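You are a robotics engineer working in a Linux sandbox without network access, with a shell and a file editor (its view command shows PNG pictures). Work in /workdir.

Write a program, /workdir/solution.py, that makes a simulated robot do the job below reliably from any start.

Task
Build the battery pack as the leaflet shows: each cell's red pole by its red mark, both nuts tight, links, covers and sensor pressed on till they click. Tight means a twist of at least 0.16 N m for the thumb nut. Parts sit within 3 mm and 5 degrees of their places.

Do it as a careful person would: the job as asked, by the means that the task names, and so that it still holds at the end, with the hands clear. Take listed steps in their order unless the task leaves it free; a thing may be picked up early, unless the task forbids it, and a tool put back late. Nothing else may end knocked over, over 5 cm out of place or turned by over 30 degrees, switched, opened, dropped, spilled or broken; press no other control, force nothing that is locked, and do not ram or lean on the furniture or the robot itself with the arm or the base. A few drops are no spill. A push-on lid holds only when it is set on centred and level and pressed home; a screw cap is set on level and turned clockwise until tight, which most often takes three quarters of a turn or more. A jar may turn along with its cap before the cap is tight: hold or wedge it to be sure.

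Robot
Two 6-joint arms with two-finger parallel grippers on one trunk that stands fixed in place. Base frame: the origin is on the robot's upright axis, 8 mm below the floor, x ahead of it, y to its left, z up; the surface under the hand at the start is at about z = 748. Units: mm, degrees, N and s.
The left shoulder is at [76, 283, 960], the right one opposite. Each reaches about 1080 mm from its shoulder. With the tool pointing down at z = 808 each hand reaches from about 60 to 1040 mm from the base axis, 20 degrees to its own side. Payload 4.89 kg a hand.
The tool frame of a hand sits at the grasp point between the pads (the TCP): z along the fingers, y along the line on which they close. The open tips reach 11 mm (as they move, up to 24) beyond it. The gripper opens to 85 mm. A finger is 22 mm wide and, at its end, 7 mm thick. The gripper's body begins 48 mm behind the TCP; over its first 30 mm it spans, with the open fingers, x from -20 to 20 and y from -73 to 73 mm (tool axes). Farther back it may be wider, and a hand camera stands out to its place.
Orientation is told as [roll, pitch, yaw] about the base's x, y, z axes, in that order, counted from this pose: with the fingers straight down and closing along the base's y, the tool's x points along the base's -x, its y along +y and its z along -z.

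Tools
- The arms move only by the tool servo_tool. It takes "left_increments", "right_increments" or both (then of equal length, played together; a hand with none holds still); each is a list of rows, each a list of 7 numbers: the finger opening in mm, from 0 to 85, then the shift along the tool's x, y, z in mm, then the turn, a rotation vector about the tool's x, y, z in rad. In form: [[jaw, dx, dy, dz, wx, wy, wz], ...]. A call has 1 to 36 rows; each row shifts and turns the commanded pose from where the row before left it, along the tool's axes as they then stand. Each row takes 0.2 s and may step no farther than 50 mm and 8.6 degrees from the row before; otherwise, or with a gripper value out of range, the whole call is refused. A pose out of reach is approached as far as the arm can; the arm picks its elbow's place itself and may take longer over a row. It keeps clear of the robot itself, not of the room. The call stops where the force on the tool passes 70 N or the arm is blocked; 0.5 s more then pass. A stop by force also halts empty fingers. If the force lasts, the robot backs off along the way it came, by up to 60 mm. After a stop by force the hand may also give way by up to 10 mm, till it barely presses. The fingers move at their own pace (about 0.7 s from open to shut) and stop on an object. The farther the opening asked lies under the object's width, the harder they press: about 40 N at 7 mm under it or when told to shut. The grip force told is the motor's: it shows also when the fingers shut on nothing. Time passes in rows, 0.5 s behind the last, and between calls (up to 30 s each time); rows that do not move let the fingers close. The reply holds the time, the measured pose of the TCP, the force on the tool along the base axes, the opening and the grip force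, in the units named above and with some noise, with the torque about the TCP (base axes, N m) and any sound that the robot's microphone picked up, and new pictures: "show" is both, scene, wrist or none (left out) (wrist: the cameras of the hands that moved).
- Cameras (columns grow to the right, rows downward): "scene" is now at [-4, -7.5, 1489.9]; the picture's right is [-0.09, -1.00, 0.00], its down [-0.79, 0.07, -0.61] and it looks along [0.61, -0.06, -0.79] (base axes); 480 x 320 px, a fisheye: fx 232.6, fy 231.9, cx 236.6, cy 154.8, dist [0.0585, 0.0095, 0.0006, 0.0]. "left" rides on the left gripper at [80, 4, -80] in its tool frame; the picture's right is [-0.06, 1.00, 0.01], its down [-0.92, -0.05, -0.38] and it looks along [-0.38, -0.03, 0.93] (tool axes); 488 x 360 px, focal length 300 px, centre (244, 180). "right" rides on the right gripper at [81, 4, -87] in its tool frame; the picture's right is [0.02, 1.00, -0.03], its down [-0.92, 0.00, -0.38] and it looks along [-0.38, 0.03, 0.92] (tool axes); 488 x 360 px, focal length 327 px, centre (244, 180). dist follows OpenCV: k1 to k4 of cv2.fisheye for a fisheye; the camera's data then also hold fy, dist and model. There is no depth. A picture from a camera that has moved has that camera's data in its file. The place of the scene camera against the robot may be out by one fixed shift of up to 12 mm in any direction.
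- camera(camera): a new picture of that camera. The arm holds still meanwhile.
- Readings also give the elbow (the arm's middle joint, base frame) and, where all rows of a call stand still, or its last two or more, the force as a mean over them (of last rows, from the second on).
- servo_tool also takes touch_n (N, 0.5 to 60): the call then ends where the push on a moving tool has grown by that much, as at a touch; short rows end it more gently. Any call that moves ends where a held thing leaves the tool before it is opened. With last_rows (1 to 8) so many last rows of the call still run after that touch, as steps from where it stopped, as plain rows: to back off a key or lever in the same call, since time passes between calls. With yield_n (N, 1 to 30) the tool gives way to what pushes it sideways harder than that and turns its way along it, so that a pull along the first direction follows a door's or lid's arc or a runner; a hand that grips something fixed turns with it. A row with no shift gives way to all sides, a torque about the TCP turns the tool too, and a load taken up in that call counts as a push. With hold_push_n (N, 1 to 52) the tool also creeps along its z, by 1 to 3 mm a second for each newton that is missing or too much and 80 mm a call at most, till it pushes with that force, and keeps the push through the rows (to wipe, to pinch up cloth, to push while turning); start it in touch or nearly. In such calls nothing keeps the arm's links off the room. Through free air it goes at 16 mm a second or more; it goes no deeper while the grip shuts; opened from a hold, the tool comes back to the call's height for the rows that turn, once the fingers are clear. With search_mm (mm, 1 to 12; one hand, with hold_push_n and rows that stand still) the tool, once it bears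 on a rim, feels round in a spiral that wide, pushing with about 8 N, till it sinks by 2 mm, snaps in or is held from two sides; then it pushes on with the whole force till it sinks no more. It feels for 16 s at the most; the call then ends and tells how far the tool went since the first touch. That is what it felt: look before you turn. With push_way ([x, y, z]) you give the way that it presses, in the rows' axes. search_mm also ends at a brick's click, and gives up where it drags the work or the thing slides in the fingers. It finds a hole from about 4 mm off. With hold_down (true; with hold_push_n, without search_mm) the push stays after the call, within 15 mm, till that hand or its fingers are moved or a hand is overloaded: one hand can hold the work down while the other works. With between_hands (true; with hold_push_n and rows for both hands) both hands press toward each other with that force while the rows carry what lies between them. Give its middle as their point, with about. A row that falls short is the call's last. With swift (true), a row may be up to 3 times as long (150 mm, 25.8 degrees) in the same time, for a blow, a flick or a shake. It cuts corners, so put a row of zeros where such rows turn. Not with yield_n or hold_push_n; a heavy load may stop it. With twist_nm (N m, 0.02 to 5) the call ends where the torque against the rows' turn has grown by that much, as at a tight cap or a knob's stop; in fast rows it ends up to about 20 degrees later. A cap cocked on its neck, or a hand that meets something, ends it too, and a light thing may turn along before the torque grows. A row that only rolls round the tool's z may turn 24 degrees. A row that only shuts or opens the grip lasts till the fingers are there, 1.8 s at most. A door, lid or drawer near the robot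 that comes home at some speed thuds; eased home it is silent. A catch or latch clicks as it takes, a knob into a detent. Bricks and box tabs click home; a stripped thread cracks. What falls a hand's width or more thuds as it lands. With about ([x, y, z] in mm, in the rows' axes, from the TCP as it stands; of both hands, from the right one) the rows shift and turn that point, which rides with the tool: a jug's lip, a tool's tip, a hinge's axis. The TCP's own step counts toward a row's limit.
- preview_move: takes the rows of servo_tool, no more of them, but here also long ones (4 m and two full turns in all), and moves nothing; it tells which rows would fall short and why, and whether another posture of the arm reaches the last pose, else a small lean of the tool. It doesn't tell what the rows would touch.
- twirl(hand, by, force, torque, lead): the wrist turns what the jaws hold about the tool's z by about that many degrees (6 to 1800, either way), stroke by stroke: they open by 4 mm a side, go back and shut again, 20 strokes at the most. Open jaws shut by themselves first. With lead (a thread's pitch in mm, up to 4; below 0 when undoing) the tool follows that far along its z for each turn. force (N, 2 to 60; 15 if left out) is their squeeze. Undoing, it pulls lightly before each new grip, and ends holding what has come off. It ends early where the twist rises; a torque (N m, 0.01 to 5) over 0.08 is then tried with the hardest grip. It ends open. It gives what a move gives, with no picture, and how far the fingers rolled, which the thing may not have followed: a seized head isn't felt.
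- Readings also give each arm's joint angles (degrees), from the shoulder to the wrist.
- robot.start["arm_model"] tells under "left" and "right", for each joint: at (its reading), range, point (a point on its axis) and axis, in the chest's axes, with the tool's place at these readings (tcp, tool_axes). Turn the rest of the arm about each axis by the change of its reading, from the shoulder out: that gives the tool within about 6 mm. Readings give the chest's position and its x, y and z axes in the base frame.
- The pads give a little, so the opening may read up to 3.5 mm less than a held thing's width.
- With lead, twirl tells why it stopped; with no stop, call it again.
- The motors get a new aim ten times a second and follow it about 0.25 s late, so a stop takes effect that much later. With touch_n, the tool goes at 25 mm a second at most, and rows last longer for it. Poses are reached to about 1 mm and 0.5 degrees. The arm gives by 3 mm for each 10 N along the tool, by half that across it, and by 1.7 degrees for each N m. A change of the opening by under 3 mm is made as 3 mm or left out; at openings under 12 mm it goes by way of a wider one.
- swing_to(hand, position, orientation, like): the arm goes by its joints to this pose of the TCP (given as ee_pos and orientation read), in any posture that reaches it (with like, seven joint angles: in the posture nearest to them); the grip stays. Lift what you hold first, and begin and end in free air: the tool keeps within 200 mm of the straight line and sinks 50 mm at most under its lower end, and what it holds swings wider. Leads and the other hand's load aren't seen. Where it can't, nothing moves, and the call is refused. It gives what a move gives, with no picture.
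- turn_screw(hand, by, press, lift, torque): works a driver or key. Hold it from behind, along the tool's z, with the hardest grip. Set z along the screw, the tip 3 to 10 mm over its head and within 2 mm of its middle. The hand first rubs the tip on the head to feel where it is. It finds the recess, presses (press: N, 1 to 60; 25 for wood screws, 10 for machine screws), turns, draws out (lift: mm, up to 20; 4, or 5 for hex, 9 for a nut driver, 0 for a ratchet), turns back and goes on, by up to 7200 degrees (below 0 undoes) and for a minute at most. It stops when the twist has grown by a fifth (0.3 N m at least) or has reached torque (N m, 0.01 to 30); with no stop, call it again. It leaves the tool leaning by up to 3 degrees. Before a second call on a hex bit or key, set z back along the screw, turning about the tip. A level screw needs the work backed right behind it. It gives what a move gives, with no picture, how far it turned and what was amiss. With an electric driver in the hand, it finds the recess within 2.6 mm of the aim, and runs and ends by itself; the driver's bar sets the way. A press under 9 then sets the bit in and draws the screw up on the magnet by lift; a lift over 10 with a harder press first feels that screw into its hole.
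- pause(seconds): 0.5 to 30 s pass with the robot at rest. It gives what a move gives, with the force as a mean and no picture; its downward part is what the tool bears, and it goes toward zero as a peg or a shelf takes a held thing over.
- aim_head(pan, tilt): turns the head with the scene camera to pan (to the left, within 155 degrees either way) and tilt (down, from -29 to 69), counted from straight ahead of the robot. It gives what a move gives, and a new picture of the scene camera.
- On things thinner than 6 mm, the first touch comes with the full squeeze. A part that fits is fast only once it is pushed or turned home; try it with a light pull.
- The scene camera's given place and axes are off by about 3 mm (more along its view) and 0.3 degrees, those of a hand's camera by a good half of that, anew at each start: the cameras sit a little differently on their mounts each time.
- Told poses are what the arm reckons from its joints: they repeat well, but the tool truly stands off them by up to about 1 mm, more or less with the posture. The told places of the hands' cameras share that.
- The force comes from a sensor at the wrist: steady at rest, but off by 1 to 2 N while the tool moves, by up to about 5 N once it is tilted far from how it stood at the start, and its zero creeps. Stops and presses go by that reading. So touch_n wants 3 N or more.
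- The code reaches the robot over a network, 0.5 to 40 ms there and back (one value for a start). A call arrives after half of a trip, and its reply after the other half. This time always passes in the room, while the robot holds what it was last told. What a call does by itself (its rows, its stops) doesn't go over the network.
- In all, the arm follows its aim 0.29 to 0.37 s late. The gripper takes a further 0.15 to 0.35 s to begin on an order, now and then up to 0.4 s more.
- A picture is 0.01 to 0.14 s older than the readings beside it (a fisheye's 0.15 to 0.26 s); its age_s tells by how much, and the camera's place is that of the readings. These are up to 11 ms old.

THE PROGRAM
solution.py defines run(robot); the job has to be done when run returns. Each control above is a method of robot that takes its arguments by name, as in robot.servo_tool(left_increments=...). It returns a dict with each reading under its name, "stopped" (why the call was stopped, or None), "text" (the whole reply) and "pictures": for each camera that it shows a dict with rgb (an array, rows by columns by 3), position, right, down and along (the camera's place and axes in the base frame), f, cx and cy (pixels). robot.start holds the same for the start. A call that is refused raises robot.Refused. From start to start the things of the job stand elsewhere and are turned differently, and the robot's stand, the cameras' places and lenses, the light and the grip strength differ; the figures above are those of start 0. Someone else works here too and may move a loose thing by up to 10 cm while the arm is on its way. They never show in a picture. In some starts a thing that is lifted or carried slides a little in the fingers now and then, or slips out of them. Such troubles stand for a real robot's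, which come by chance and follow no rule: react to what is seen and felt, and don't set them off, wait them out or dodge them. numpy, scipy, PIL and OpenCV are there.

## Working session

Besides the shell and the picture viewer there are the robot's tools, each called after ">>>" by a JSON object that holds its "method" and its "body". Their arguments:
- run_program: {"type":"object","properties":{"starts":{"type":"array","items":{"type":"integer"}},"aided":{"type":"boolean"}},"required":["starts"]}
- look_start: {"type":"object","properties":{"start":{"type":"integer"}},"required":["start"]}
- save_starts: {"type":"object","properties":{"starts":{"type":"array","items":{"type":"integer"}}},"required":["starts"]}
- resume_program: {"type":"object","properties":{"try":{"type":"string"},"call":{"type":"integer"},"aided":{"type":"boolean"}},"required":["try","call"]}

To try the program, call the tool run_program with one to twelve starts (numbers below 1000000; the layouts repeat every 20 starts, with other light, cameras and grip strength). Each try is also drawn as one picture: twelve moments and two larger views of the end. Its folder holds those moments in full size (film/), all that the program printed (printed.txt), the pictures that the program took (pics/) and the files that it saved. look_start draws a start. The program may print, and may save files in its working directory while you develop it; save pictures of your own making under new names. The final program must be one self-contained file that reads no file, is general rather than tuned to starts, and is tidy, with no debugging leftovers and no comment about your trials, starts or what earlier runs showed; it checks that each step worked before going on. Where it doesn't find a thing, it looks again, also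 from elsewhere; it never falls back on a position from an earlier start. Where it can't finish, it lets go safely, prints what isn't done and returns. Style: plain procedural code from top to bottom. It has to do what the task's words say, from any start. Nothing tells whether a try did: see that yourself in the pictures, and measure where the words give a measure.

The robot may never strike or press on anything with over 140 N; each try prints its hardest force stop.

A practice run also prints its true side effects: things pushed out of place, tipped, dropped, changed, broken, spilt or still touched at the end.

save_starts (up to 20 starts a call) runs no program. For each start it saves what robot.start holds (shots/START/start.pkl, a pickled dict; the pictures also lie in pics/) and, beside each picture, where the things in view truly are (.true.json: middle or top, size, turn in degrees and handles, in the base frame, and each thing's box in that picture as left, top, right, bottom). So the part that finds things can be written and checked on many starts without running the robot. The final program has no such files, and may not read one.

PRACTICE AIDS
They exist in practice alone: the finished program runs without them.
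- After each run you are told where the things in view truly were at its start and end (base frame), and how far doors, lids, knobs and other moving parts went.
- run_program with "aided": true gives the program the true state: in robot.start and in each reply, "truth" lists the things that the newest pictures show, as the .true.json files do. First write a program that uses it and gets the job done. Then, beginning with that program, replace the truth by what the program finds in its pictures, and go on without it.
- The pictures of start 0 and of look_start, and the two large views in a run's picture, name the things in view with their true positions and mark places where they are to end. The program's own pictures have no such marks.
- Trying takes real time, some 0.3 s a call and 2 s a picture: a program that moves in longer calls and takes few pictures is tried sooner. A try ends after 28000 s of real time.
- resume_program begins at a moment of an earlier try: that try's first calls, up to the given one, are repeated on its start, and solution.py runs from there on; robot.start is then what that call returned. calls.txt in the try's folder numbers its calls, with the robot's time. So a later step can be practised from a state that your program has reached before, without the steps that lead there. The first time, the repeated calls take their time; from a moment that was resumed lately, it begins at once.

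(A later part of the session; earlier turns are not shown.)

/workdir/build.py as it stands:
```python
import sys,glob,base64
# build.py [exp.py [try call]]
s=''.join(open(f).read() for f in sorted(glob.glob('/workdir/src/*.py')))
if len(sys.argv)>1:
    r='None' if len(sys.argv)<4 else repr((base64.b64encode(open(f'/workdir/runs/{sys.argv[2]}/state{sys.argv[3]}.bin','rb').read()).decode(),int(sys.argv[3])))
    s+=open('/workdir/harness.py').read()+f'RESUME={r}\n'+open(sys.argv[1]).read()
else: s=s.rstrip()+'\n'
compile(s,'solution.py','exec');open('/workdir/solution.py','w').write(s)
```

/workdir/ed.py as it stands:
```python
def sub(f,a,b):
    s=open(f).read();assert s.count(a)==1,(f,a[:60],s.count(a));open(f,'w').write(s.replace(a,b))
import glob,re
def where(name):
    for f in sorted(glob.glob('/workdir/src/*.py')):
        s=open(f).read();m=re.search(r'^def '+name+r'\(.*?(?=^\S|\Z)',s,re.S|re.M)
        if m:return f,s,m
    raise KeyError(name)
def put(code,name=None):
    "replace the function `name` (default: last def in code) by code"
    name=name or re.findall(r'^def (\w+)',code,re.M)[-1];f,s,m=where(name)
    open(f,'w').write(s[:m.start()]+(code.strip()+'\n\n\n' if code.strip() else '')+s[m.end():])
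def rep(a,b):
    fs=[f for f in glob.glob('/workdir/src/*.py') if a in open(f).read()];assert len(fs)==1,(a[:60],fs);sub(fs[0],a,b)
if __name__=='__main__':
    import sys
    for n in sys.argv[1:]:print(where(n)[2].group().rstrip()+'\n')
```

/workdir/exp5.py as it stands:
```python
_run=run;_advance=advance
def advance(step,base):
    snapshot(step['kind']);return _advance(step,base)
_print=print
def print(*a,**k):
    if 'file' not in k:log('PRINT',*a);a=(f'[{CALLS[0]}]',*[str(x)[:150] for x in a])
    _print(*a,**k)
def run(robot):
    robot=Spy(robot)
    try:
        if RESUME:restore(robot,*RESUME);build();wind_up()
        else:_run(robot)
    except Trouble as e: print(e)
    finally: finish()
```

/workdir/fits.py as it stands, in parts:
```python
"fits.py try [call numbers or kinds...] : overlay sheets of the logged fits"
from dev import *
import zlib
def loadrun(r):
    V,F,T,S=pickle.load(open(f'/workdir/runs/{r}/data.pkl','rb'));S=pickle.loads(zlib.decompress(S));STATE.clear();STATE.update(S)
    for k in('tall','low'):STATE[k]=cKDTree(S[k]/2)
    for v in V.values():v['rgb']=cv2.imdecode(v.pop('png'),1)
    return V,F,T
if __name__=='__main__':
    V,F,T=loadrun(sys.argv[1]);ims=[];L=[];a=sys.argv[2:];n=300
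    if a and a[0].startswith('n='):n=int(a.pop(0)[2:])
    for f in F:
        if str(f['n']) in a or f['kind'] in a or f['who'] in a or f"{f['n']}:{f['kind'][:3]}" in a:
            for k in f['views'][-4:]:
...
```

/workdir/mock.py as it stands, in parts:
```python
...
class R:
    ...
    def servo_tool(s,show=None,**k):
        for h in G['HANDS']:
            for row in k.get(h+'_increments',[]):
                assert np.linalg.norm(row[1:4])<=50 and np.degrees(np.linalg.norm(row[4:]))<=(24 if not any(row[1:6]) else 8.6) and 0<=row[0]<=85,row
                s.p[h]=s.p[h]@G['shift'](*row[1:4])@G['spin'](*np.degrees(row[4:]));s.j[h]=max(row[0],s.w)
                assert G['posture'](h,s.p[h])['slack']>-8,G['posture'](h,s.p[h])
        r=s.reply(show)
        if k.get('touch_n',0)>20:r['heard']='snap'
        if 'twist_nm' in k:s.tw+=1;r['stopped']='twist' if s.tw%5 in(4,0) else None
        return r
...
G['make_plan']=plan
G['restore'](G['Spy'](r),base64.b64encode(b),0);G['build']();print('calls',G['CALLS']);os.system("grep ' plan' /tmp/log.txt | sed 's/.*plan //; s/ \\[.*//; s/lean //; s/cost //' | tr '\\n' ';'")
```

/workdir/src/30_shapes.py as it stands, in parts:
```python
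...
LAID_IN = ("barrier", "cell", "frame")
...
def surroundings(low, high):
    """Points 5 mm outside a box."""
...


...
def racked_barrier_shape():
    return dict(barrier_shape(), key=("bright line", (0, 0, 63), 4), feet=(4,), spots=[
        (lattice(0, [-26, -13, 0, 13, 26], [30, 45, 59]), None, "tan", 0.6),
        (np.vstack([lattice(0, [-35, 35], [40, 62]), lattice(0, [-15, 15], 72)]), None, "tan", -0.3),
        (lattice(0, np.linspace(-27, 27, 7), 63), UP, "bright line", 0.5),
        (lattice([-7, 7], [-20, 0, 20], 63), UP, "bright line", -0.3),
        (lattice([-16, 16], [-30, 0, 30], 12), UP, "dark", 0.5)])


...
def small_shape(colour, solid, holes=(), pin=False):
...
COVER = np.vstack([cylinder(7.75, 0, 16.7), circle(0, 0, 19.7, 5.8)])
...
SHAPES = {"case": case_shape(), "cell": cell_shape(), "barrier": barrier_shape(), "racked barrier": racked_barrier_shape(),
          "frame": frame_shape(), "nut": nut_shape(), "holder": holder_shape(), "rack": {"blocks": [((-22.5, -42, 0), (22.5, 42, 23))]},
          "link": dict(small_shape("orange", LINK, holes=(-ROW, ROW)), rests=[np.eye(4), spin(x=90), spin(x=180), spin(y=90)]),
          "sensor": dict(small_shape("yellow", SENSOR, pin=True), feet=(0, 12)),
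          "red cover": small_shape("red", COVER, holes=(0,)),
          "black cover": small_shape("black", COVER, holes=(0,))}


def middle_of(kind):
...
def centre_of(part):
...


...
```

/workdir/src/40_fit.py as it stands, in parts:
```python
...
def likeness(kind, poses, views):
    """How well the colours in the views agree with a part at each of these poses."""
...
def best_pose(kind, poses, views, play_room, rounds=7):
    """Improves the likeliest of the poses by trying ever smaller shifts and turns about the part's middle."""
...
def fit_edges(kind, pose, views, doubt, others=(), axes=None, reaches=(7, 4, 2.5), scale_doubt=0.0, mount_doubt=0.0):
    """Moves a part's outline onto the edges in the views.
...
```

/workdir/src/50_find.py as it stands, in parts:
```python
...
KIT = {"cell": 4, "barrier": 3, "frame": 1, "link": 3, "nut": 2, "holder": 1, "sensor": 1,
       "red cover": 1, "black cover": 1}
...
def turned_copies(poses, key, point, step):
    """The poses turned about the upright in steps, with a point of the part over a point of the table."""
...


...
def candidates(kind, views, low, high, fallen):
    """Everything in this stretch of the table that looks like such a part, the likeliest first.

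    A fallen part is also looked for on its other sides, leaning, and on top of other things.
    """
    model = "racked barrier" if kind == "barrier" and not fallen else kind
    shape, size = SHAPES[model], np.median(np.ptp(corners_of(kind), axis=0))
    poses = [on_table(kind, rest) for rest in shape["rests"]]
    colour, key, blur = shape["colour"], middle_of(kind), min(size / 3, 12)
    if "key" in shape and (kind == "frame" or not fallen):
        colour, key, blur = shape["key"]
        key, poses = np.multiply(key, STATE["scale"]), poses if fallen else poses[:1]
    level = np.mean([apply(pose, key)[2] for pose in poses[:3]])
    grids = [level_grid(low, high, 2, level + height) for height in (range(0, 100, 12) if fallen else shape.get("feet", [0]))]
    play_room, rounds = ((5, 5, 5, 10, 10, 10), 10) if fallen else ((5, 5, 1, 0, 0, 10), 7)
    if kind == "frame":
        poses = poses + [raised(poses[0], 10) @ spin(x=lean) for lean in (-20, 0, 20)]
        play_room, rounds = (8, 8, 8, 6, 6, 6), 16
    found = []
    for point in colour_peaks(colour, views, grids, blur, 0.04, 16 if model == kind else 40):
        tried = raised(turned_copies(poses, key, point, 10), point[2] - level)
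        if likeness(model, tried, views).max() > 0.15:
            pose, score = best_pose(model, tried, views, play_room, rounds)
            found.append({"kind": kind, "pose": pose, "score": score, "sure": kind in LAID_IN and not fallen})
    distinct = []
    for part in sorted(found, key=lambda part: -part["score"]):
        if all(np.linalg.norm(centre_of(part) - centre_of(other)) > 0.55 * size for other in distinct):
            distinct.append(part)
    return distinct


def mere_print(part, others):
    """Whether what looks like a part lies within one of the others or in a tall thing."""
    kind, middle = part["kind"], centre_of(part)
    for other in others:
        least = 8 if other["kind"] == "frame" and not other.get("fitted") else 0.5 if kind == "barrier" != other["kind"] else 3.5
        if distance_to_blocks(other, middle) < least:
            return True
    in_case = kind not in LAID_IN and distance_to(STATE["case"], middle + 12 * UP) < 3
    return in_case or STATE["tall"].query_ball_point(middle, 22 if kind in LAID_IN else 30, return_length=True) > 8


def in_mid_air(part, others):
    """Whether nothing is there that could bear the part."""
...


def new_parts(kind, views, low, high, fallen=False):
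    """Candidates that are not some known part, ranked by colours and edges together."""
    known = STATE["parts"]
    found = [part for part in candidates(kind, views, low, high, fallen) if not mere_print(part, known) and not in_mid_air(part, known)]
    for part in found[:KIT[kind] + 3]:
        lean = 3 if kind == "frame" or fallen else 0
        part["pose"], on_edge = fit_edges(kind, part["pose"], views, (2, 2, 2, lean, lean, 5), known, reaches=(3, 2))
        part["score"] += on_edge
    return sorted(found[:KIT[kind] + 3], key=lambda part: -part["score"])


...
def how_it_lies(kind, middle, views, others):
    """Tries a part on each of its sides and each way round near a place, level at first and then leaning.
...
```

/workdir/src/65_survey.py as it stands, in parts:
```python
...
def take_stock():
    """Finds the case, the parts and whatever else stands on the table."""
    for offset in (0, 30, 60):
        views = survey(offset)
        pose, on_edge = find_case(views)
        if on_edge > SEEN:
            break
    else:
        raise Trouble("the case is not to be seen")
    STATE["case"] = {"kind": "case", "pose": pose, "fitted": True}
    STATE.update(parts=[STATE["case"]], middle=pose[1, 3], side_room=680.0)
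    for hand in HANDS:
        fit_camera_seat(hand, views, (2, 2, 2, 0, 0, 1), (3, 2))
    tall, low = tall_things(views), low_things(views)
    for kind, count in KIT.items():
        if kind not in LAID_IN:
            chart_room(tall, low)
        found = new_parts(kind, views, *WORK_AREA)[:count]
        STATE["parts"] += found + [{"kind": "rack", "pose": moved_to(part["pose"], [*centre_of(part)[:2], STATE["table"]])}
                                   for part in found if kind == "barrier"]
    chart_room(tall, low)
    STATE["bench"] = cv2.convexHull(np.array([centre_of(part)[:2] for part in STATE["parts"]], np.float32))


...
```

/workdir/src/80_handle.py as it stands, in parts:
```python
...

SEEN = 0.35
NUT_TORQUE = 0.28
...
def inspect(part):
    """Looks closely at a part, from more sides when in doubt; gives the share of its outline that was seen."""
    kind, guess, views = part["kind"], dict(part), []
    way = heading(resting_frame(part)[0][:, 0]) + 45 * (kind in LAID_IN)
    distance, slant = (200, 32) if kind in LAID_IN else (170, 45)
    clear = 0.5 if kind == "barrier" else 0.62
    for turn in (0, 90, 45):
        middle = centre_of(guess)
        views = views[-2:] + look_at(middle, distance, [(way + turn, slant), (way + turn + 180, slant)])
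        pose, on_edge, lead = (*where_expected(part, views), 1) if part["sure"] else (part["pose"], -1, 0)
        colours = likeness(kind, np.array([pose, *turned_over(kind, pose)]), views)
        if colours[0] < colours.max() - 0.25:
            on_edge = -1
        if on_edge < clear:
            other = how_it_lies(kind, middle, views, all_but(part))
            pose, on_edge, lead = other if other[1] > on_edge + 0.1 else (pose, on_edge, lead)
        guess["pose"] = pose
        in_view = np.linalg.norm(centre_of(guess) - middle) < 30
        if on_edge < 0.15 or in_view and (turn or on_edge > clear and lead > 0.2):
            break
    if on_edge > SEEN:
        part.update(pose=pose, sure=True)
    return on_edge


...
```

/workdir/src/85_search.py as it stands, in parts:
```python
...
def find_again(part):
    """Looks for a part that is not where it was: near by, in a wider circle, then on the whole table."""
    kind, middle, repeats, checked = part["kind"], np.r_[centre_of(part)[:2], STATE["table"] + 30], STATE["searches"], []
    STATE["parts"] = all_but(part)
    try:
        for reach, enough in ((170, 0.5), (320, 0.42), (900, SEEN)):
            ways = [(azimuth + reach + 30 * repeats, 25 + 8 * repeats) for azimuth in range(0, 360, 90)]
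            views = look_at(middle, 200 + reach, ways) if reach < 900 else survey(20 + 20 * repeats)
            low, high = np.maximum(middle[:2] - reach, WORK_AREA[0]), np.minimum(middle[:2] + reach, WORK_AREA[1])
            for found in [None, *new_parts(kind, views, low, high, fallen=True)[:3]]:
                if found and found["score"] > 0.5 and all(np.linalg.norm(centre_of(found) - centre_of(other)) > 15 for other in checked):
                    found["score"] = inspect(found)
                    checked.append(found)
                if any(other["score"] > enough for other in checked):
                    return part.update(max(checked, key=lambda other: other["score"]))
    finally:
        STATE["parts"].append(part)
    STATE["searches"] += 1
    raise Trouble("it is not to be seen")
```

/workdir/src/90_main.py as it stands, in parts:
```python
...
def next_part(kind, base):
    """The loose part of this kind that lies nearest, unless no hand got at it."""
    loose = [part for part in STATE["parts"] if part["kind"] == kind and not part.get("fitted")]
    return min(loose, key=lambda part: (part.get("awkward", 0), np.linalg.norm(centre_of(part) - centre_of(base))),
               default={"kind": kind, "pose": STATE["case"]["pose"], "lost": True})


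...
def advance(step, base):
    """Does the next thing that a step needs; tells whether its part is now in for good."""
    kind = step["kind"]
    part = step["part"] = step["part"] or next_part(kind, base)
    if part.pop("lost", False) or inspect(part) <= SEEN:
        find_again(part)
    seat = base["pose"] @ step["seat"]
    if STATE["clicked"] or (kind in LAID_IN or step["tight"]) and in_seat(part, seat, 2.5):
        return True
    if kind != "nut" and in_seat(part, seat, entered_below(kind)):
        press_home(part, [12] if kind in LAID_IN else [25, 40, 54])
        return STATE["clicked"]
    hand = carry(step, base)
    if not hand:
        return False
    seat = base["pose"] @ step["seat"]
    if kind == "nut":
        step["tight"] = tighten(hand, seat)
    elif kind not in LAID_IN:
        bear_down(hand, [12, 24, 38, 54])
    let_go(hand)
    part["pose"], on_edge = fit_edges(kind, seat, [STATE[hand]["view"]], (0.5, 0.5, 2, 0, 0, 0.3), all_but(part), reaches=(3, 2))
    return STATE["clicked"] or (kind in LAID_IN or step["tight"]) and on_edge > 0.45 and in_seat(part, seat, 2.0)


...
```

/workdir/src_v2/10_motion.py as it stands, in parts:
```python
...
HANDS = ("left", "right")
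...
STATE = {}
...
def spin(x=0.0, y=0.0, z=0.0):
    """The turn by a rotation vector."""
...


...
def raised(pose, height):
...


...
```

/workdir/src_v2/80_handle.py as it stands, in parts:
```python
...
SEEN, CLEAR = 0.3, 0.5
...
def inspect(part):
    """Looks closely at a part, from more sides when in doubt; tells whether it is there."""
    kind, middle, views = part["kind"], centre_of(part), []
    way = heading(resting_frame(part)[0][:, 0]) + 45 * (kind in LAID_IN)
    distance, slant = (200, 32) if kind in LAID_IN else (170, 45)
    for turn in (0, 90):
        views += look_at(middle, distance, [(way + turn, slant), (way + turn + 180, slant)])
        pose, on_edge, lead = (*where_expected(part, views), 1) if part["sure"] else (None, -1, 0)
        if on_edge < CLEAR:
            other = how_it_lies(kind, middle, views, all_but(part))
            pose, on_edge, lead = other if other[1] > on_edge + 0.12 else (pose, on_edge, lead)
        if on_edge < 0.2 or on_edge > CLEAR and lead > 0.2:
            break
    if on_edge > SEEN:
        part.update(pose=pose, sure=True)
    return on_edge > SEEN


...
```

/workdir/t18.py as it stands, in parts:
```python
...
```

```bash
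cd /workdir && export OMP_NUM_THREADS=1 OPENBLAS_NUM_THREADS=1; grep "new frame\|new black\|new hol" runs/029_start{6,7}/log.txt | cut -c1-200; cat > /tmp/a.py <<'EOF'
import dev
from fits import *
V,F,T=loadrun('029_start6');vs=[V[k] for k in F[0]['views']]
for h in HANDS:STATE[h]['mount_error']=np.eye(4)
STATE.update(scale=1.,table=745.);dev.survey=lambda o=0:vs;STATE['tall']=STATE['low']=cKDTree(np.zeros((0,3)))
oc=dev.candidates;on=dev.new_parts;ims=[]
def c(kind,*a):
    R=oc(kind,*a)
    if kind=='frame':
        for p in R[:4]:print(centre_of(p),'%.2f'%p['score'],p['pose'][:3,2],mere_print(p,STATE['parts']),in_mid_air(p,STATE['parts']))
    return R
def n(kind,*a):
    R=on(kind,*a)
    if kind in('frame','black cover','holder'):
        for p in R[:3]:print(kind,centre_of(p),'%.2f'%p['score'])
    return R
dev.candidates=c;dev.new_parts=n;take_stock();print(STATE['table'],STATE['scale'])
EOF
python /tmp/a.py
```

```text
runs/029_start6/log.txt:[24]   new frame [ 623 -224  750]1.44 [1000 -154  767]1.37 [ 995 -120  767]1.10 [ 647 -310  753]1.03
runs/029_start6/log.txt:[24]   new holder [863 -64 750]1.52 [ 692 -330  753]1.20 [ 701 -215  749]1.11 [ 696 -271  749]1.05
runs/029_start6/log.txt:[24]   new black cover [ 882 -241  752]1.54 [887 213 756]1.41 [ 718 -340  753]1.37 [ 698 -244  751]1.32
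runs/029_start6/log.txt:[188]   new frame [ 586 -148  751]2.00 [ 579 -160  787]1.00 [ 728 -137  872]0.80 [ 649 -185  824]0.73
runs/029_start7/log.txt:[24]   new frame [ 538 -163  736]1.79 [902 153 753]1.02 [ 697 -166  749]0.89 [ 606 -259  743]0.84
runs/029_start7/log.txt:[24]   new holder [809  25 737]2.13 [ 674 -261  739]1.43 [ 668 -146  737]1.40 [ 671 -204  734]1.13
runs/029_start7/log.txt:[24]   new black cover [ 858 -256  736]1.51 [ 695 -137  738]1.50 [ 673 -230  735]1.42 [794 302 742]1.42
[ 622.39 -224.15  744.45] 0.94 [0.24 0.06 0.97] False True
[ 999.66 -154.67  765.66] 0.91 [0.38 0.01 0.93] False False
[ 646.78 -310.07  752.06] 0.83 [0.22 0.19 0.96] False True
[ 995.06 -120.93  767.97] 0.77 [0.49 0.05 0.87] False False
frame [ 999.99 -153.79  766.95] 1.37
frame [ 995.22 -120.32  766.93] 1.10
frame [802.9  172.51 789.45] 0.94
holder [862.3  -63.75 751.15] 1.86
holder [ 691.75 -329.75  752.07] 1.73
holder [ 700.75 -215.09  749.23] 1.57
black cover [ 881.56 -241.17  752.01] 2.01
black cover [ 595.98 -185.09  754.11] 1.93
black cover [ 728.28 -209.04  752.48] 1.72
746.4288978382871 0.9497900390259234
```

```bash
cd /workdir && export OMP_NUM_THREADS=1 OPENBLAS_NUM_THREADS=1; cat > e.py <<'EOF'
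from ed import *
rep('''    play_room, rounds = ((5, 5, 5, 10, 10, 10), 10) if fallen else ((5, 5, 1, 0, 0, 10), 7)
    if kind == "frame":
        poses = poses + [raised(poses[0], 10) @ spin(x=lean) for lean in (-20, 0, 20)]
        play_room, rounds = (8, 8, 8, 6, 6, 6), 16
''','''    searches = [(poses, (5, 5, 1 + 4 * fallen, 0, 0, 10), 8, 0)]
    if fallen or kind == "frame":
        leaning = [raised(poses[0], 10) @ spin(x=lean) for lean in (-20, 0, 20) if kind == "frame"]
        searches.append((poses + leaning, (7, 7, 7, 8, 8, 8), 14, 0.06))
''')
rep('''        tried = raised(turned_copies(poses, key, point, 10), point[2] - level)
        if likeness(model, tried, views).max() > 0.15:
            pose, score = best_pose(model, tried, views, play_room, rounds)
            found.append({"kind": kind, "pose": pose, "score": score, "sure": kind in LAID_IN and not fallen})
''','''        for starts, play_room, rounds, oddness in searches:
            tried = raised(turned_copies(starts, key, point, 6 if kind == "frame" else 10), point[2] - level)
            if likeness(model, tried, views).max() > 0.25:
                pose, score = best_pose(model, tried, views, play_room, rounds)
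                found.append({"kind": kind, "pose": pose, "score": score - oddness, "sure": kind in LAID_IN and not fallen})
''')
rep('''        if all(np.linalg.norm(centre_of(part) - centre_of(other)) > 0.55 * size for other in distinct):
''','''        if not mere_print(part, STATE["parts"]) and not in_mid_air(part, STATE["parts"]) and all(
                np.linalg.norm(centre_of(part) - centre_of(other)) > 0.55 * size for other in distinct):
''')
rep('''    """Everything in this stretch of the table that looks like such a part, the likeliest first.''','''    """Everything unknown in this stretch of the table that looks like such a part, the likeliest first.''')
put('''
def new_parts(kind, views, low, high, fallen=False):
    """The best candidates, ranked by colours and edges together."""
    found = candidates(kind, views, low, high, fallen)[:KIT[kind] + 3]
    for part in found:
        lean = 3 if kind == "frame" or fallen else 0
        part["pose"], on_edge = fit_edges(kind, part["pose"], views, (2, 2, 2, lean, lean, 5), STATE["parts"], reaches=(3, 2))
        part["score"] += on_edge
    return sorted(found, key=lambda part: -part["score"])
''')
rep('22 if kind in LAID_IN else 30','30')
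rep('''        if kind not in LAID_IN:
            chart_room''','''        if kind not in ("cell", "barrier"):
            chart_room''')
rep('''          "black cover": small_shape("black", COVER, holes=(0,))}
''','''          "black cover": small_shape("black", COVER, holes=(0,))}
SHAPES["black cover"]["spots"].append((surroundings((-14, -14, -5), (14, 14, 25)), None, "dark", -1.0))
''')
rep('[12, 24, 38, 54]','[14, 28, 42, 56]');rep('[25, 40, 54]','[30, 45, 59]')
EOF
python e.py; python t18.py 0 8 14 029_start{2,6,7,9,11}; python - <<'EOF'
from fits import *
V,F,T=loadrun('029_start6')
for n in(157,164):
    f=[f for f in F if f['n']==n][0];vs=[V[k] for k in f['views']]
    for m in((728,-209,752),(700,-215,750),(660,-205,752),(698,-244,751)):
        p,q,l=how_it_lies('black cover',np.array(m,float),vs,[f]);print(m,p[:3,3],'%.2f'%q,likeness('black cover',p[None],vs))
EOF
```

```text
8 51 WRONG [] cel 1.9/0.6 bar 2.1/1.3 fra 1.5/0.9 lin 2.5/1.6 nut 2.0/0.0 hol 2.6/1.7 sen 2.3/0.8 red 2.7/1.3 bla 2.2/1.8
0 56 WRONG [] cel 1.3/0.7 bar 2.3/1.7 fra 1.9/1.0 lin 2.0/1.5 nut 1.9/0.0 hol 2.6/2.0 sen 1.7/0.9 red 2.2/0.7 bla 2.0/1.7
14 56 WRONG [] cel 1.4/0.8 bar 2.4/1.6 fra 1.9/0.9 lin 2.2/1.4 nut 2.3/0.0 hol 2.9/1.9 sen 2.1/0.4 red 2.1/0.5 bla 2.5/1.6
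029_start2 56 WRONG [] cel 1.7/0.8 bar 2.2/1.6 fra 1.8/0.8 lin 2.3/1.7 nut 2.2/0.0 hol 2.8/2.0 sen 2.5/0.5 red 2.5/0.6 bla 2.6/1.7
029_start6 55 WRONG [] cel 1.4/0.8 bar 2.0/1.4 fra 1.5/0.9 lin 1.9/1.1 nut 2.0/0.0 hol 1.9/1.7 sen 1.9/0.0 red 1.4/0.8 bla 1.9/1.5
029_start7 51 WRONG [] cel 1.5/0.6 bar 2.0/1.5 fra 1.8/1.0 lin 2.1/1.5 nut 2.3/0.0 hol 2.8/2.0 sen 2.1/0.7 red 2.3/0.6 bla 1.9/1.5
029_start9 55 WRONG [] cel 1.6/0.8 bar 2.2/1.6 fra 2.0/1.0 lin 2.4/1.6 nut 2.5/0.0 hol 2.5/1.3 sen 1.9/0.0 red 2.5/0.7 bla 2.2/1.8
029_start11 56 WRONG [] cel 1.8/0.6 bar 2.3/1.4 fra 1.8/0.9 lin 2.5/1.5 nut 2.3/0.0 hol 2.5/1.9 sen 2.6/1.1 red 2.5/0.7 bla 2.4/1.3
(728, -209, 752) [ 719.9  -206.57  754.99] 0.34 [1.02]
(700, -215, 750) [ 668.08 -199.83  748.11] 0.48 [0.83]
(660, -205, 752) [ 666.87 -202.31  753.5 ] 0.34 [0.84]
(698, -244, 751) [ 688.82 -283.43  742.04] 0.57 [1.16]
(728, -209, 752) [ 719.7  -206.47  755.56] 0.35 [0.97]
(700, -215, 750) [ 666.75 -202.39  753.89] 0.33 [0.82]
(660, -205, 752) [ 668.08 -199.91  748.75] 0.44 [0.87]
(698, -244, 751) [ 692.61 -233.9   744.2 ] 0.32 [0.8]
```

```bash
cd /workdir && export OMP_NUM_THREADS=1 OPENBLAS_NUM_THREADS=1; cat > e.py <<'EOF'
from ed import *
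rep('SEEN = 0.35','SEEN, CLEAR = 0.35, 0.6')
rep('''    clear = 0.5 if kind == "barrier" else 0.62
''','')
rep('if on_edge < clear:','if on_edge < CLEAR:');rep('on_edge > clear and','on_edge > CLEAR and')
rep('((170, 0.5), (320, 0.42), (900, SEEN))','((170, CLEAR), (320, 0.48), (900, SEEN))')
rep('''    if part.pop("lost", False) or inspect(part) <= SEEN:''','''    enough = SEEN if part["sure"] else CLEAR
    if part.pop("lost", False) or inspect(part) <= enough:''')
rep('''"pose": STATE["case"]["pose"], "lost": True}''','''"pose": STATE["case"]["pose"], "sure": False, "lost": True}''')
EOF
python e.py; python build.py exp5.py; tail -5 mock.py; sed -i "s/G\['restore'\](/S['margin']=12;G['restore'](/" mock.py; timeout 500 python mock.py 029_start7 39 2>&1 | tail -5
```

```text
mp=G['make_plan']
def plan(*a):
    p=mp(*a);r.w=p.get('width',0);return p
G['make_plan']=plan
G['restore'](G['Spy'](r),base64.b64encode(b),0);G['build']();print('calls',G['CALLS']);os.system("grep ' plan' /tmp/log.txt | sed 's/.*plan //; s/ \\[.*//; s/lean //; s/cost //' | tr '\\n' ';'")
  File "/workdir/solution.py", line 168, in play
    reply = note(STATE["robot"].servo_tool(**rows, **options))
                 ~~~~~~~~~~~~~~~~~~~~~~~~~^^^^^^^^^^^^^^^^^^^
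  File "<string>", line 12, in call
AssertionError: call limit
```

```bash
cd /workdir && export OMP_NUM_THREADS=1 OPENBLAS_NUM_THREADS=1; sed -i "s/='twist' if/='torque' if/" mock.py; timeout 500 python mock.py 029_start7 39 2>&1 | tail -4 | cut -c1-900
```

```text
barrier left 0 fuss 0 0 case;barrier left 0 fuss 0 0 case;barrier left 0 fuss 0 0 case;cell left 0 fuss 0 7 case;cell left 0 fuss 0 2 case;cell left 0 fuss 0 2 case;cell left 0 fuss 0 7 case;frame right 0 fuss 0 1 case;nut right 0 fuss 0 2 frame;nut right 0 fuss 0 0 frame;link right 39 fuss 0 16 table;link right 0 fuss 0 4 frame;link right 39 fuss 0 15 table;link right 0 fuss 0 4 frame;link right 51 fuss 0 14 table;link right 34 fuss 0 47 frame;sensor left 39 fuss 0 17 holder;sensor left 0 fuss 0 4 frame;red cover right 39 fuss 0 17 table;red cover right 2 fuss 21 25 table;red cover right 2 fuss 21 25 table;red cover right 2 fuss 21 25 table;red cover right 2 fuss 21 25 table;red cover right 2 fuss 21 25 table;red cover right 2 fuss 21 25 table;red cover right 2 fuss 21 25 table;red cover right 2 fuss 21 25 table;red cover right 2 fuss 21 25 table;red cover right 2 fuss 21 25 table;red c
```

>>> {"method": "run_program", "body": {"starts": [2,9,8,12,13,15], "aided": true}}

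```text
start 2: the program ran to its end; ended at 2016 s after 536 calls; force stops 0; side effects: none; picture: runs/030_start2/film.png
truly, at the start (base frame, mm): prismatic cell middle [470.0, 86.0, 793.0], turned 96.0 degrees; prismatic cell middle [455.0, 162.0, 793.0], turned -132.0 degrees; prismatic cell middle [589.0, 333.0, 793.0], turned 134.0 degrees; prismatic cell middle [448.0, 352.0, 793.0], turned 125.0 degrees; heat barrier middle [711.0, 328.0, 783.0], turned -84.0 degrees; heat barrier middle [715.0, 283.0, 783.0], turned -84.0 degrees; heat barrier middle [720.0, 238.0, 783.0], turned -84.0 degrees; top frame middle [512.0, -174.0, 750.0], turned -96.0 degrees; thumb nut middle [729.0, -128.0, 755.0], turned -123.0 degrees; thumb nut middle [708.0, -274.0, 755.0], turned -5.0 degrees; cell link middle [839.0, -163.0, 754.0], turned 174.0 degrees; cell link middle [843.0, -288.0, 754.0], turned 2.0 degrees; cell link middle [860.0, -350.0, 754.0], turned 78.0 degrees; pole cover middle [752.0, -288.0, 755.0], turned -78.0 degrees; pole cover middle [810.0, -447.0, 755.0], turned -15.0 degrees; temperature sensor middle [764.0, 57.0, 753.0], turned 6.0 degrees
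truly, at the end (base frame, mm): prismatic cell middle [634.0, 42.0, 797.0], turned -84.0 degrees; prismatic cell middle [640.0, -21.0, 797.0], turned -84.0 degrees; prismatic cell middle [637.0, 10.0, 797.0], turned 95.0 degrees; prismatic cell middle [643.0, -53.0, 797.0], turned 96.0 degrees; heat barrier middle [641.0, -38.0, 789.0], turned -84.0 degrees; heat barrier middle [638.0, -6.0, 789.0], turned -84.0 degrees; heat barrier middle [635.0, 26.0, 789.0], turned -84.0 degrees; top frame middle [639.0, -5.0, 831.0], turned -84.0 degrees; thumb nut middle [630.0, 75.0, 841.0], turned 20.0 degrees; thumb nut middle [647.0, -86.0, 841.0], turned -76.0 degrees; cell link middle [652.0, 28.0, 842.0], turned 96.0 degrees; cell link middle [658.0, -35.0, 842.0], turned 95.0 degrees; cell link middle [623.0, -7.0, 842.0], turned 96.0 degrees; pole cover middle [628.0, -55.0, 844.0], turned -147.0 degrees; temperature sensor middle [655.0, -4.0, 842.0], turned -16.0 degrees
[536] the pack is built

start 9: the program ran to its end; ended at 2010 s after 501 calls; force stops 0; side effects: pk case tipped; picture: runs/030_start9/film.png
truly, at the start (base frame, mm): prismatic cell middle [606.0, 115.0, 790.0], turned -158.0 degrees; prismatic cell middle [804.0, 46.0, 790.0], turned -77.0 degrees; prismatic cell middle [692.0, 181.0, 790.0], turned -134.0 degrees; prismatic cell middle [686.0, 262.0, 790.0], turned 104.0 degrees; heat barrier middle [835.0, 231.0, 780.0], turned -96.0 degrees; heat barrier middle [831.0, 191.0, 780.0], turned -96.0 degrees; heat barrier middle [826.0, 147.0, 780.0], turned -96.0 degrees; top frame middle [657.0, -345.0, 763.0], turned -101.0 degrees; thumb nut middle [772.0, -149.0, 754.0], turned 116.0 degrees; thumb nut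 middle [850.0, -181.0, 754.0], turned 133.0 degrees; cell link middle [764.0, -278.0, 753.0], turned -47.0 degrees; cell link middle [808.0, -402.0, 753.0], turned -91.0 degrees; cell link middle [958.0, -323.0, 753.0], turned -98.0 degrees; pole cover middle [835.0, -323.0, 756.0], turned -75.0 degrees; pole cover middle [723.0, -424.0, 754.0], turned -72.0 degrees; temperature sensor middle [766.0, -31.0, 752.0], turned -125.0 degrees
truly, at the end (base frame, mm): prismatic cell middle [720.0, -135.0, 785.0], turned -89.0 degrees; prismatic cell middle [718.0, -75.0, 781.0], turned -89.0 degrees; prismatic cell middle [719.0, -105.0, 783.0], turned 91.0 degrees; prismatic cell middle [720.0, -165.0, 787.0], turned 91.0 degrees; heat barrier middle [713.0, -150.0, 786.0], turned -89.0 degrees; heat barrier middle [714.0, -120.0, 784.0], turned -89.0 degrees; heat barrier middle [712.0, -90.0, 782.0], turned -89.0 degrees; top frame middle [750.0, -119.0, 784.0], turned -89.0 degrees; thumb nut middle [759.0, -43.0, 779.0], turned 91.0 degrees; thumb nut middle [762.0, -194.0, 790.0], turned -89.0 degrees; cell link middle [761.0, -90.0, 767.0], turned -89.0 degrees; cell link middle [762.0, -150.0, 771.0], turned -89.0 degrees; cell link middle [761.0, -118.0, 799.0], turned 91.0 degrees; pole cover middle [835.0, -323.0, 756.0], turned -75.0 degrees; pole cover middle [723.0, -424.0, 754.0], turned -72.0 degrees; temperature sensor middle [824.0, -141.0, 766.0], turned -105.0 degrees
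[362] link: it is not where it was
[409] link: no hand gets at it
[412] link: no hand gets at it
[450] sensor: it is not where it was
[489] sensor: the right hand did not get where it was sent
[490] sensor: the left hand did not get where it was sent
[491] sensor: the left hand did not get where it was sent
[492] sensor: the left hand did not get where it was sent
[493] sensor: the left hand did not get where it was sent
[494] sensor: the left hand did not get where it was sent
[495] sensor: the left hand did not get where it was sent
[496] sensor: the left hand did not get where it was sent
[497] sensor: the left hand did not get where it was sent
[498] sensor: the left hand did not get where it was sent
[499] sensor: the left hand did not get where it was sent
[500] sensor: the left hand did not get where it was sent
[501] not done: sensor, red cover, black cover

start 8: the program ran to its end; ended at 1312 s after 274 calls; force stops 0; side effects: none; picture: runs/030_start8/film.png
truly, at the start (base frame, mm): prismatic cell middle [950.0, -94.0, 779.0], turned 74.0 degrees; prismatic cell middle [782.0, -40.0, 779.0], turned 164.0 degrees; prismatic cell middle [1002.0, -228.0, 779.0], turned 79.0 degrees; prismatic cell middle [897.0, -296.0, 779.0], turned 12.0 degrees; heat barrier middle [769.0, -249.0, 769.0], turned 95.0 degrees; heat barrier middle [766.0, -205.0, 769.0], turned 95.0 degrees; heat barrier middle [762.0, -161.0, 769.0], turned 95.0 degrees; top frame middle [891.0, 302.0, 746.0], turned 108.0 degrees; thumb nut middle [774.0, 222.0, 741.0], turned -121.0 degrees; thumb nut middle [661.0, 97.0, 741.0], turned 65.0 degrees; cell link middle [634.0, 163.0, 740.0], turned 1.0 degrees; cell link middle [757.0, 352.0, 740.0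], turned -139.0 degrees; cell link middle [584.0, 378.0, 740.0], turned -23.0 degrees; pole cover middle [738.0, 217.0, 743.0], turned 75.0 degrees; pole cover middle [677.0, 289.0, 741.0], turned -29.0 degrees; temperature sensor middle [708.0, 88.0, 744.0], turned -118.0 degrees
truly, at the end (base frame, mm): prismatic cell middle [846.0, 98.0, 782.0], turned 95.0 degrees; prismatic cell middle [851.0, 36.0, 782.0], turned 95.0 degrees; prismatic cell middle [849.0, 67.0, 782.0], turned -85.0 degrees; prismatic cell middle [843.0, 130.0, 782.0], turned -85.0 degrees; top frame middle [891.0, 302.0, 746.0], turned 108.0 degrees; thumb nut middle [774.0, 222.0, 741.0], turned -121.0 degrees; thumb nut middle [661.0, 97.0, 741.0], turned 65.0 degrees; cell link middle [634.0, 163.0, 740.0], turned 1.0 degrees; cell link middle [757.0, 352.0, 740.0], turned -139.0 degrees; cell link middle [584.0, 378.0, 740.0], turned -23.0 degrees; pole cover middle [738.0, 217.0, 743.0], turned 75.0 degrees; temperature sensor middle [708.0, 88.0, 744.0], turned -118.0 degrees; sleeve carton middle [371.0, 374.0, 766.0], turned 94.0 degrees; cable tie carton middle [426.0, -284.0, 766.0], turned 97.0 degrees; gasket carton middle [435.0, -383.0, 766.0], turned 94.0 degrees; foot pad carton middle [362.0, 473.0, 766.0], turned 96.0 degrees
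[180] frame: no hand gets at it
[182] frame: no hand gets at it
[190] frame: the fingers met something on their way to it
[197] frame: the fingers met something on their way to it
[205] frame: the fingers met something on their way to it
[212] frame: the fingers met something on their way to it
[220] frame: the fingers met something on their way to it
[227] frame: the fingers met something on their way to it
[235] frame: the fingers met something on their way to it
[242] frame: the fingers met something on their way to it
[250] frame: the fingers met something on their way to it
[258] frame: the fingers met something on their way to it
[265] frame: the fingers met something on their way to it
[273] frame: the fingers met something on their way to it
[274] not done: frame, nut, nut, link, link, link, sensor, red cover, black cover

start 12: the program ran to its end; ended at 1979 s after 498 calls; force stops 0; side effects: none; picture: runs/030_start12/film.png
truly, at the start (base frame, mm): prismatic cell middle [528.0, 127.0, 777.0], turned 93.0 degrees; prismatic cell middle [739.0, 138.0, 777.0], turned -29.0 degrees; prismatic cell middle [574.0, 210.0, 777.0], turned -152.0 degrees; prismatic cell middle [769.0, 381.0, 777.0], turned 72.0 degrees; heat barrier middle [817.0, 266.0, 767.0], turned -88.0 degrees; heat barrier middle [818.0, 221.0, 767.0], turned -88.0 degrees; heat barrier middle [820.0, 176.0, 767.0], turned -88.0 degrees; top frame middle [625.0, -285.0, 734.0], turned -63.0 degrees; thumb nut middle [938.0, -337.0, 738.0], turned 104.0 degrees; thumb nut middle [880.0, -223.0, 738.0], turned 105.0 degrees; cell link middle [913.0, -177.0, 738.0], turned 67.0 degrees; cell link middle [888.0, -304.0, 738.0], turned 79.0 degrees; cell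 link middle [817.0, -175.0, 738.0], turned 141.0 degrees; pole cover middle [882.0, -350.0, 739.0], turned 164.0 degrees; pole cover middle [738.0, -246.0, 741.0], turned -65.0 degrees; temperature sensor middle [806.0, -96.0, 737.0], turned -70.0 degrees
truly, at the end (base frame, mm): prismatic cell middle [723.0, -79.0, 781.0], turned -88.0 degrees; prismatic cell middle [721.0, -15.0, 781.0], turned -88.0 degrees; prismatic cell middle [722.0, -47.0, 781.0], turned 92.0 degrees; prismatic cell middle [724.0, -111.0, 781.0], turned 92.0 degrees; heat barrier middle [721.0, -31.0, 773.0], turned -88.0 degrees; top frame middle [723.0, -63.0, 814.0], turned -88.0 degrees; thumb nut middle [725.0, -144.0, 825.0], turned -170.0 degrees; thumb nut middle [720.0, 18.0, 825.0], turned 9.0 degrees; cell link middle [740.0, -94.0, 826.0], turned 92.0 degrees; cell link middle [707.0, -63.0, 826.0], turned 92.0 degrees; cell link middle [738.0, -30.0, 826.0], turned -88.0 degrees; pole cover middle [705.0, -15.0, 827.0], turned -25.0 degrees; temperature sensor middle [739.0, -62.0, 826.0], turned -38.0 degrees
[122] cell: stopped in row 13 (left hand): the held thing left the tool; the commanded pose is now the measured one
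[359] link: stopped in row 13 (right hand): the held thing left the tool; the commanded pose is now the measured one
[478] black cover: stopped in row 4 (right hand): the held thing left the tool; the commanded pose is now the measured one
[498] the pack is built

start 13: the program ran to its end; ended at 2320 s after 536 calls; force stops 4, the hardest at 83 N; side effects: pk case tipped; picture: runs/030_start13/film.png
truly, at the start (base frame, mm): prismatic cell middle [641.0, 166.0, 780.0], turned -21.0 degrees; prismatic cell middle [855.0, 46.0, 780.0], turned 101.0 degrees; prismatic cell middle [615.0, 288.0, 780.0], turned -102.0 degrees; prismatic cell middle [666.0, 349.0, 780.0], turned 7.0 degrees; heat barrier middle [800.0, 290.0, 771.0], turned -92.0 degrees; heat barrier middle [799.0, 245.0, 771.0], turned -92.0 degrees; heat barrier middle [797.0, 200.0, 771.0], turned -92.0 degrees; top frame middle [576.0, -227.0, 738.0], turned -95.0 degrees; thumb nut middle [690.0, -191.0, 742.0], turned 113.0 degrees; thumb nut middle [795.0, -315.0, 742.0], turned -93.0 degrees; cell link middle [838.0, -213.0, 742.0], turned -42.0 degrees; cell link middle [790.0, -223.0, 742.0], turned -94.0 degrees; cell link middle [650.0, -474.0, 742.0], turned -29.0 degrees; pole cover middle [723.0, -298.0, 743.0], turned -86.0 degrees; pole cover middle [682.0, -411.0, 743.0], turned -105.0 degrees; temperature sensor middle [829.0, -32.0, 741.0], turned -137.0 degrees
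truly, at the end (base frame, mm): prismatic cell middle [596.0, 16.0, 772.0], turned -100.0 degrees; prismatic cell middle [607.0, 79.0, 772.0], turned -100.0 degrees; prismatic cell middle [601.0, 48.0, 772.0], turned 80.0 degrees; prismatic cell middle [590.0, -15.0, 772.0], turned 80.0 degrees; heat barrier middle [595.0, 0.0, 773.0], turned -99.0 degrees; heat barrier middle [601.0, 31.0, 773.0], turned -100.0 degrees; heat barrier middle [606.0, 63.0, 773.0], turned -100.0 degrees; top frame middle [567.0, 38.0, 767.0], turned -100.0 degrees; thumb nut middle [570.0, 118.0, 766.0], turned 96.0 degrees; thumb nut middle [542.0, -40.0, 766.0], turned -103.0 degrees; cell link middle [838.0, -213.0, 742.0], turned -42.0 degrees; cell link middle [600.0, 168.0, 743.0], turned 60.0 degrees; cell link middle [650.0, -474.0, 742.0], turned -29.0 degrees; pole cover middle [723.0, -298.0, 743.0], turned -86.0 degrees; pole cover middle [682.0, -411.0, 743.0], turned -105.0 degrees; temperature sensor middle [829.0, -32.0, 741.0], turned -137.0 degrees
[290] link: stopped in row 23 (right hand): the force on the tool passed its limit at 72 N (the readings are from after the stop); the commanded pose is now
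[305] link: stopped in row 26 (right hand): the force on the tool passed its limit at 82 N (the readings are from after the stop); the commanded pose is now
[319] link: stopped in row 20 (right hand): the force on the tool passed its limit at 74 N (the readings are from after the stop); the commanded pose is now
[333] link: stopped in row 26 (right hand): the force on the tool passed its limit at 83 N (the readings are from after the stop); the commanded pose is now
[375] link: the frame is not to be seen
[400] link: the frame is not to be seen
[405] link: the left hand did not get where it was sent
[411] link: the left hand did not get where it was sent
[438] link: the frame is not to be seen
[463] link: the frame is not to be seen
[488] link: the frame is not to be seen
[511] link: the frame is not to be seen
[535] link: the frame is not to be seen
[536] not done: link, link, link, sensor, red cover, black cover

start 15: the program ran to its end; ended at 2285 s after 593 calls; force stops 0; side effects: none; picture: runs/030_start15/film.png
truly, at the start (base frame, mm): prismatic cell middle [671.0, 59.0, 785.0], turned -50.0 degrees; prismatic cell middle [438.0, 61.0, 785.0], turned 127.0 degrees; prismatic cell middle [495.0, 166.0, 785.0], turned -175.0 degrees; prismatic cell middle [519.0, 295.0, 785.0], turned 57.0 degrees; heat barrier middle [779.0, 180.0, 775.0], turned -96.0 degrees; heat barrier middle [774.0, 135.0, 775.0], turned -96.0 degrees; heat barrier middle [770.0, 91.0, 775.0], turned -96.0 degrees; top frame middle [498.0, -285.0, 742.0], turned -101.0 degrees; thumb nut middle [794.0, -333.0, 747.0], turned 72.0 degrees; thumb nut middle [723.0, -255.0, 747.0], turned -117.0 degrees; cell link middle [736.0, -339.0, 746.0], turned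 89.0 degrees; cell link middle [770.0, -409.0, 746.0], turned -16.0 degrees; cell link middle [582.0, -508.0, 746.0], turned -179.0 degrees; pole cover middle [595.0, -285.0, 747.0], turned -116.0 degrees; pole cover middle [693.0, -599.0, 747.0], turned 70.0 degrees; temperature sensor middle [711.0, -168.0, 745.0], turned -22.0 degrees
truly, at the end (base frame, mm): prismatic cell middle [646.0, -84.0, 789.0], turned -96.0 degrees; prismatic cell middle [639.0, -147.0, 789.0], turned -96.0 degrees; prismatic cell middle [642.0, -115.0, 789.0], turned 84.0 degrees; prismatic cell middle [635.0, -179.0, 789.0], turned 84.0 degrees; heat barrier middle [637.0, -163.0, 781.0], turned -96.0 degrees; heat barrier middle [641.0, -131.0, 781.0], turned -96.0 degrees; heat barrier middle [643.0, -99.0, 781.0], turned -96.0 degrees; top frame middle [640.0, -131.0, 822.0], turned -96.0 degrees; thumb nut middle [632.0, -212.0, 833.0], turned -144.0 degrees; thumb nut middle [649.0, -51.0, 833.0], turned 6.0 degrees; cell link middle [660.0, -100.0, 834.0], turned -96.0 degrees; cell link middle [653.0, -164.0, 834.0], turned -96.0 degrees; cell link middle [625.0, -129.0, 834.0], turned 84.0 degrees; pole cover middle [629.0, -81.0, 836.0], turned -176.0 degrees; temperature sensor middle [656.0, -132.0, 834.0], turned -34.0 degrees; spray bottle middle [400.0, -560.0, 874.0], turned 54.0 degrees
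[232] nut: it is not where it was
[487] black cover: it does not go into its seat
[526] black cover: it does not go into its seat
[593] the pack is built
```

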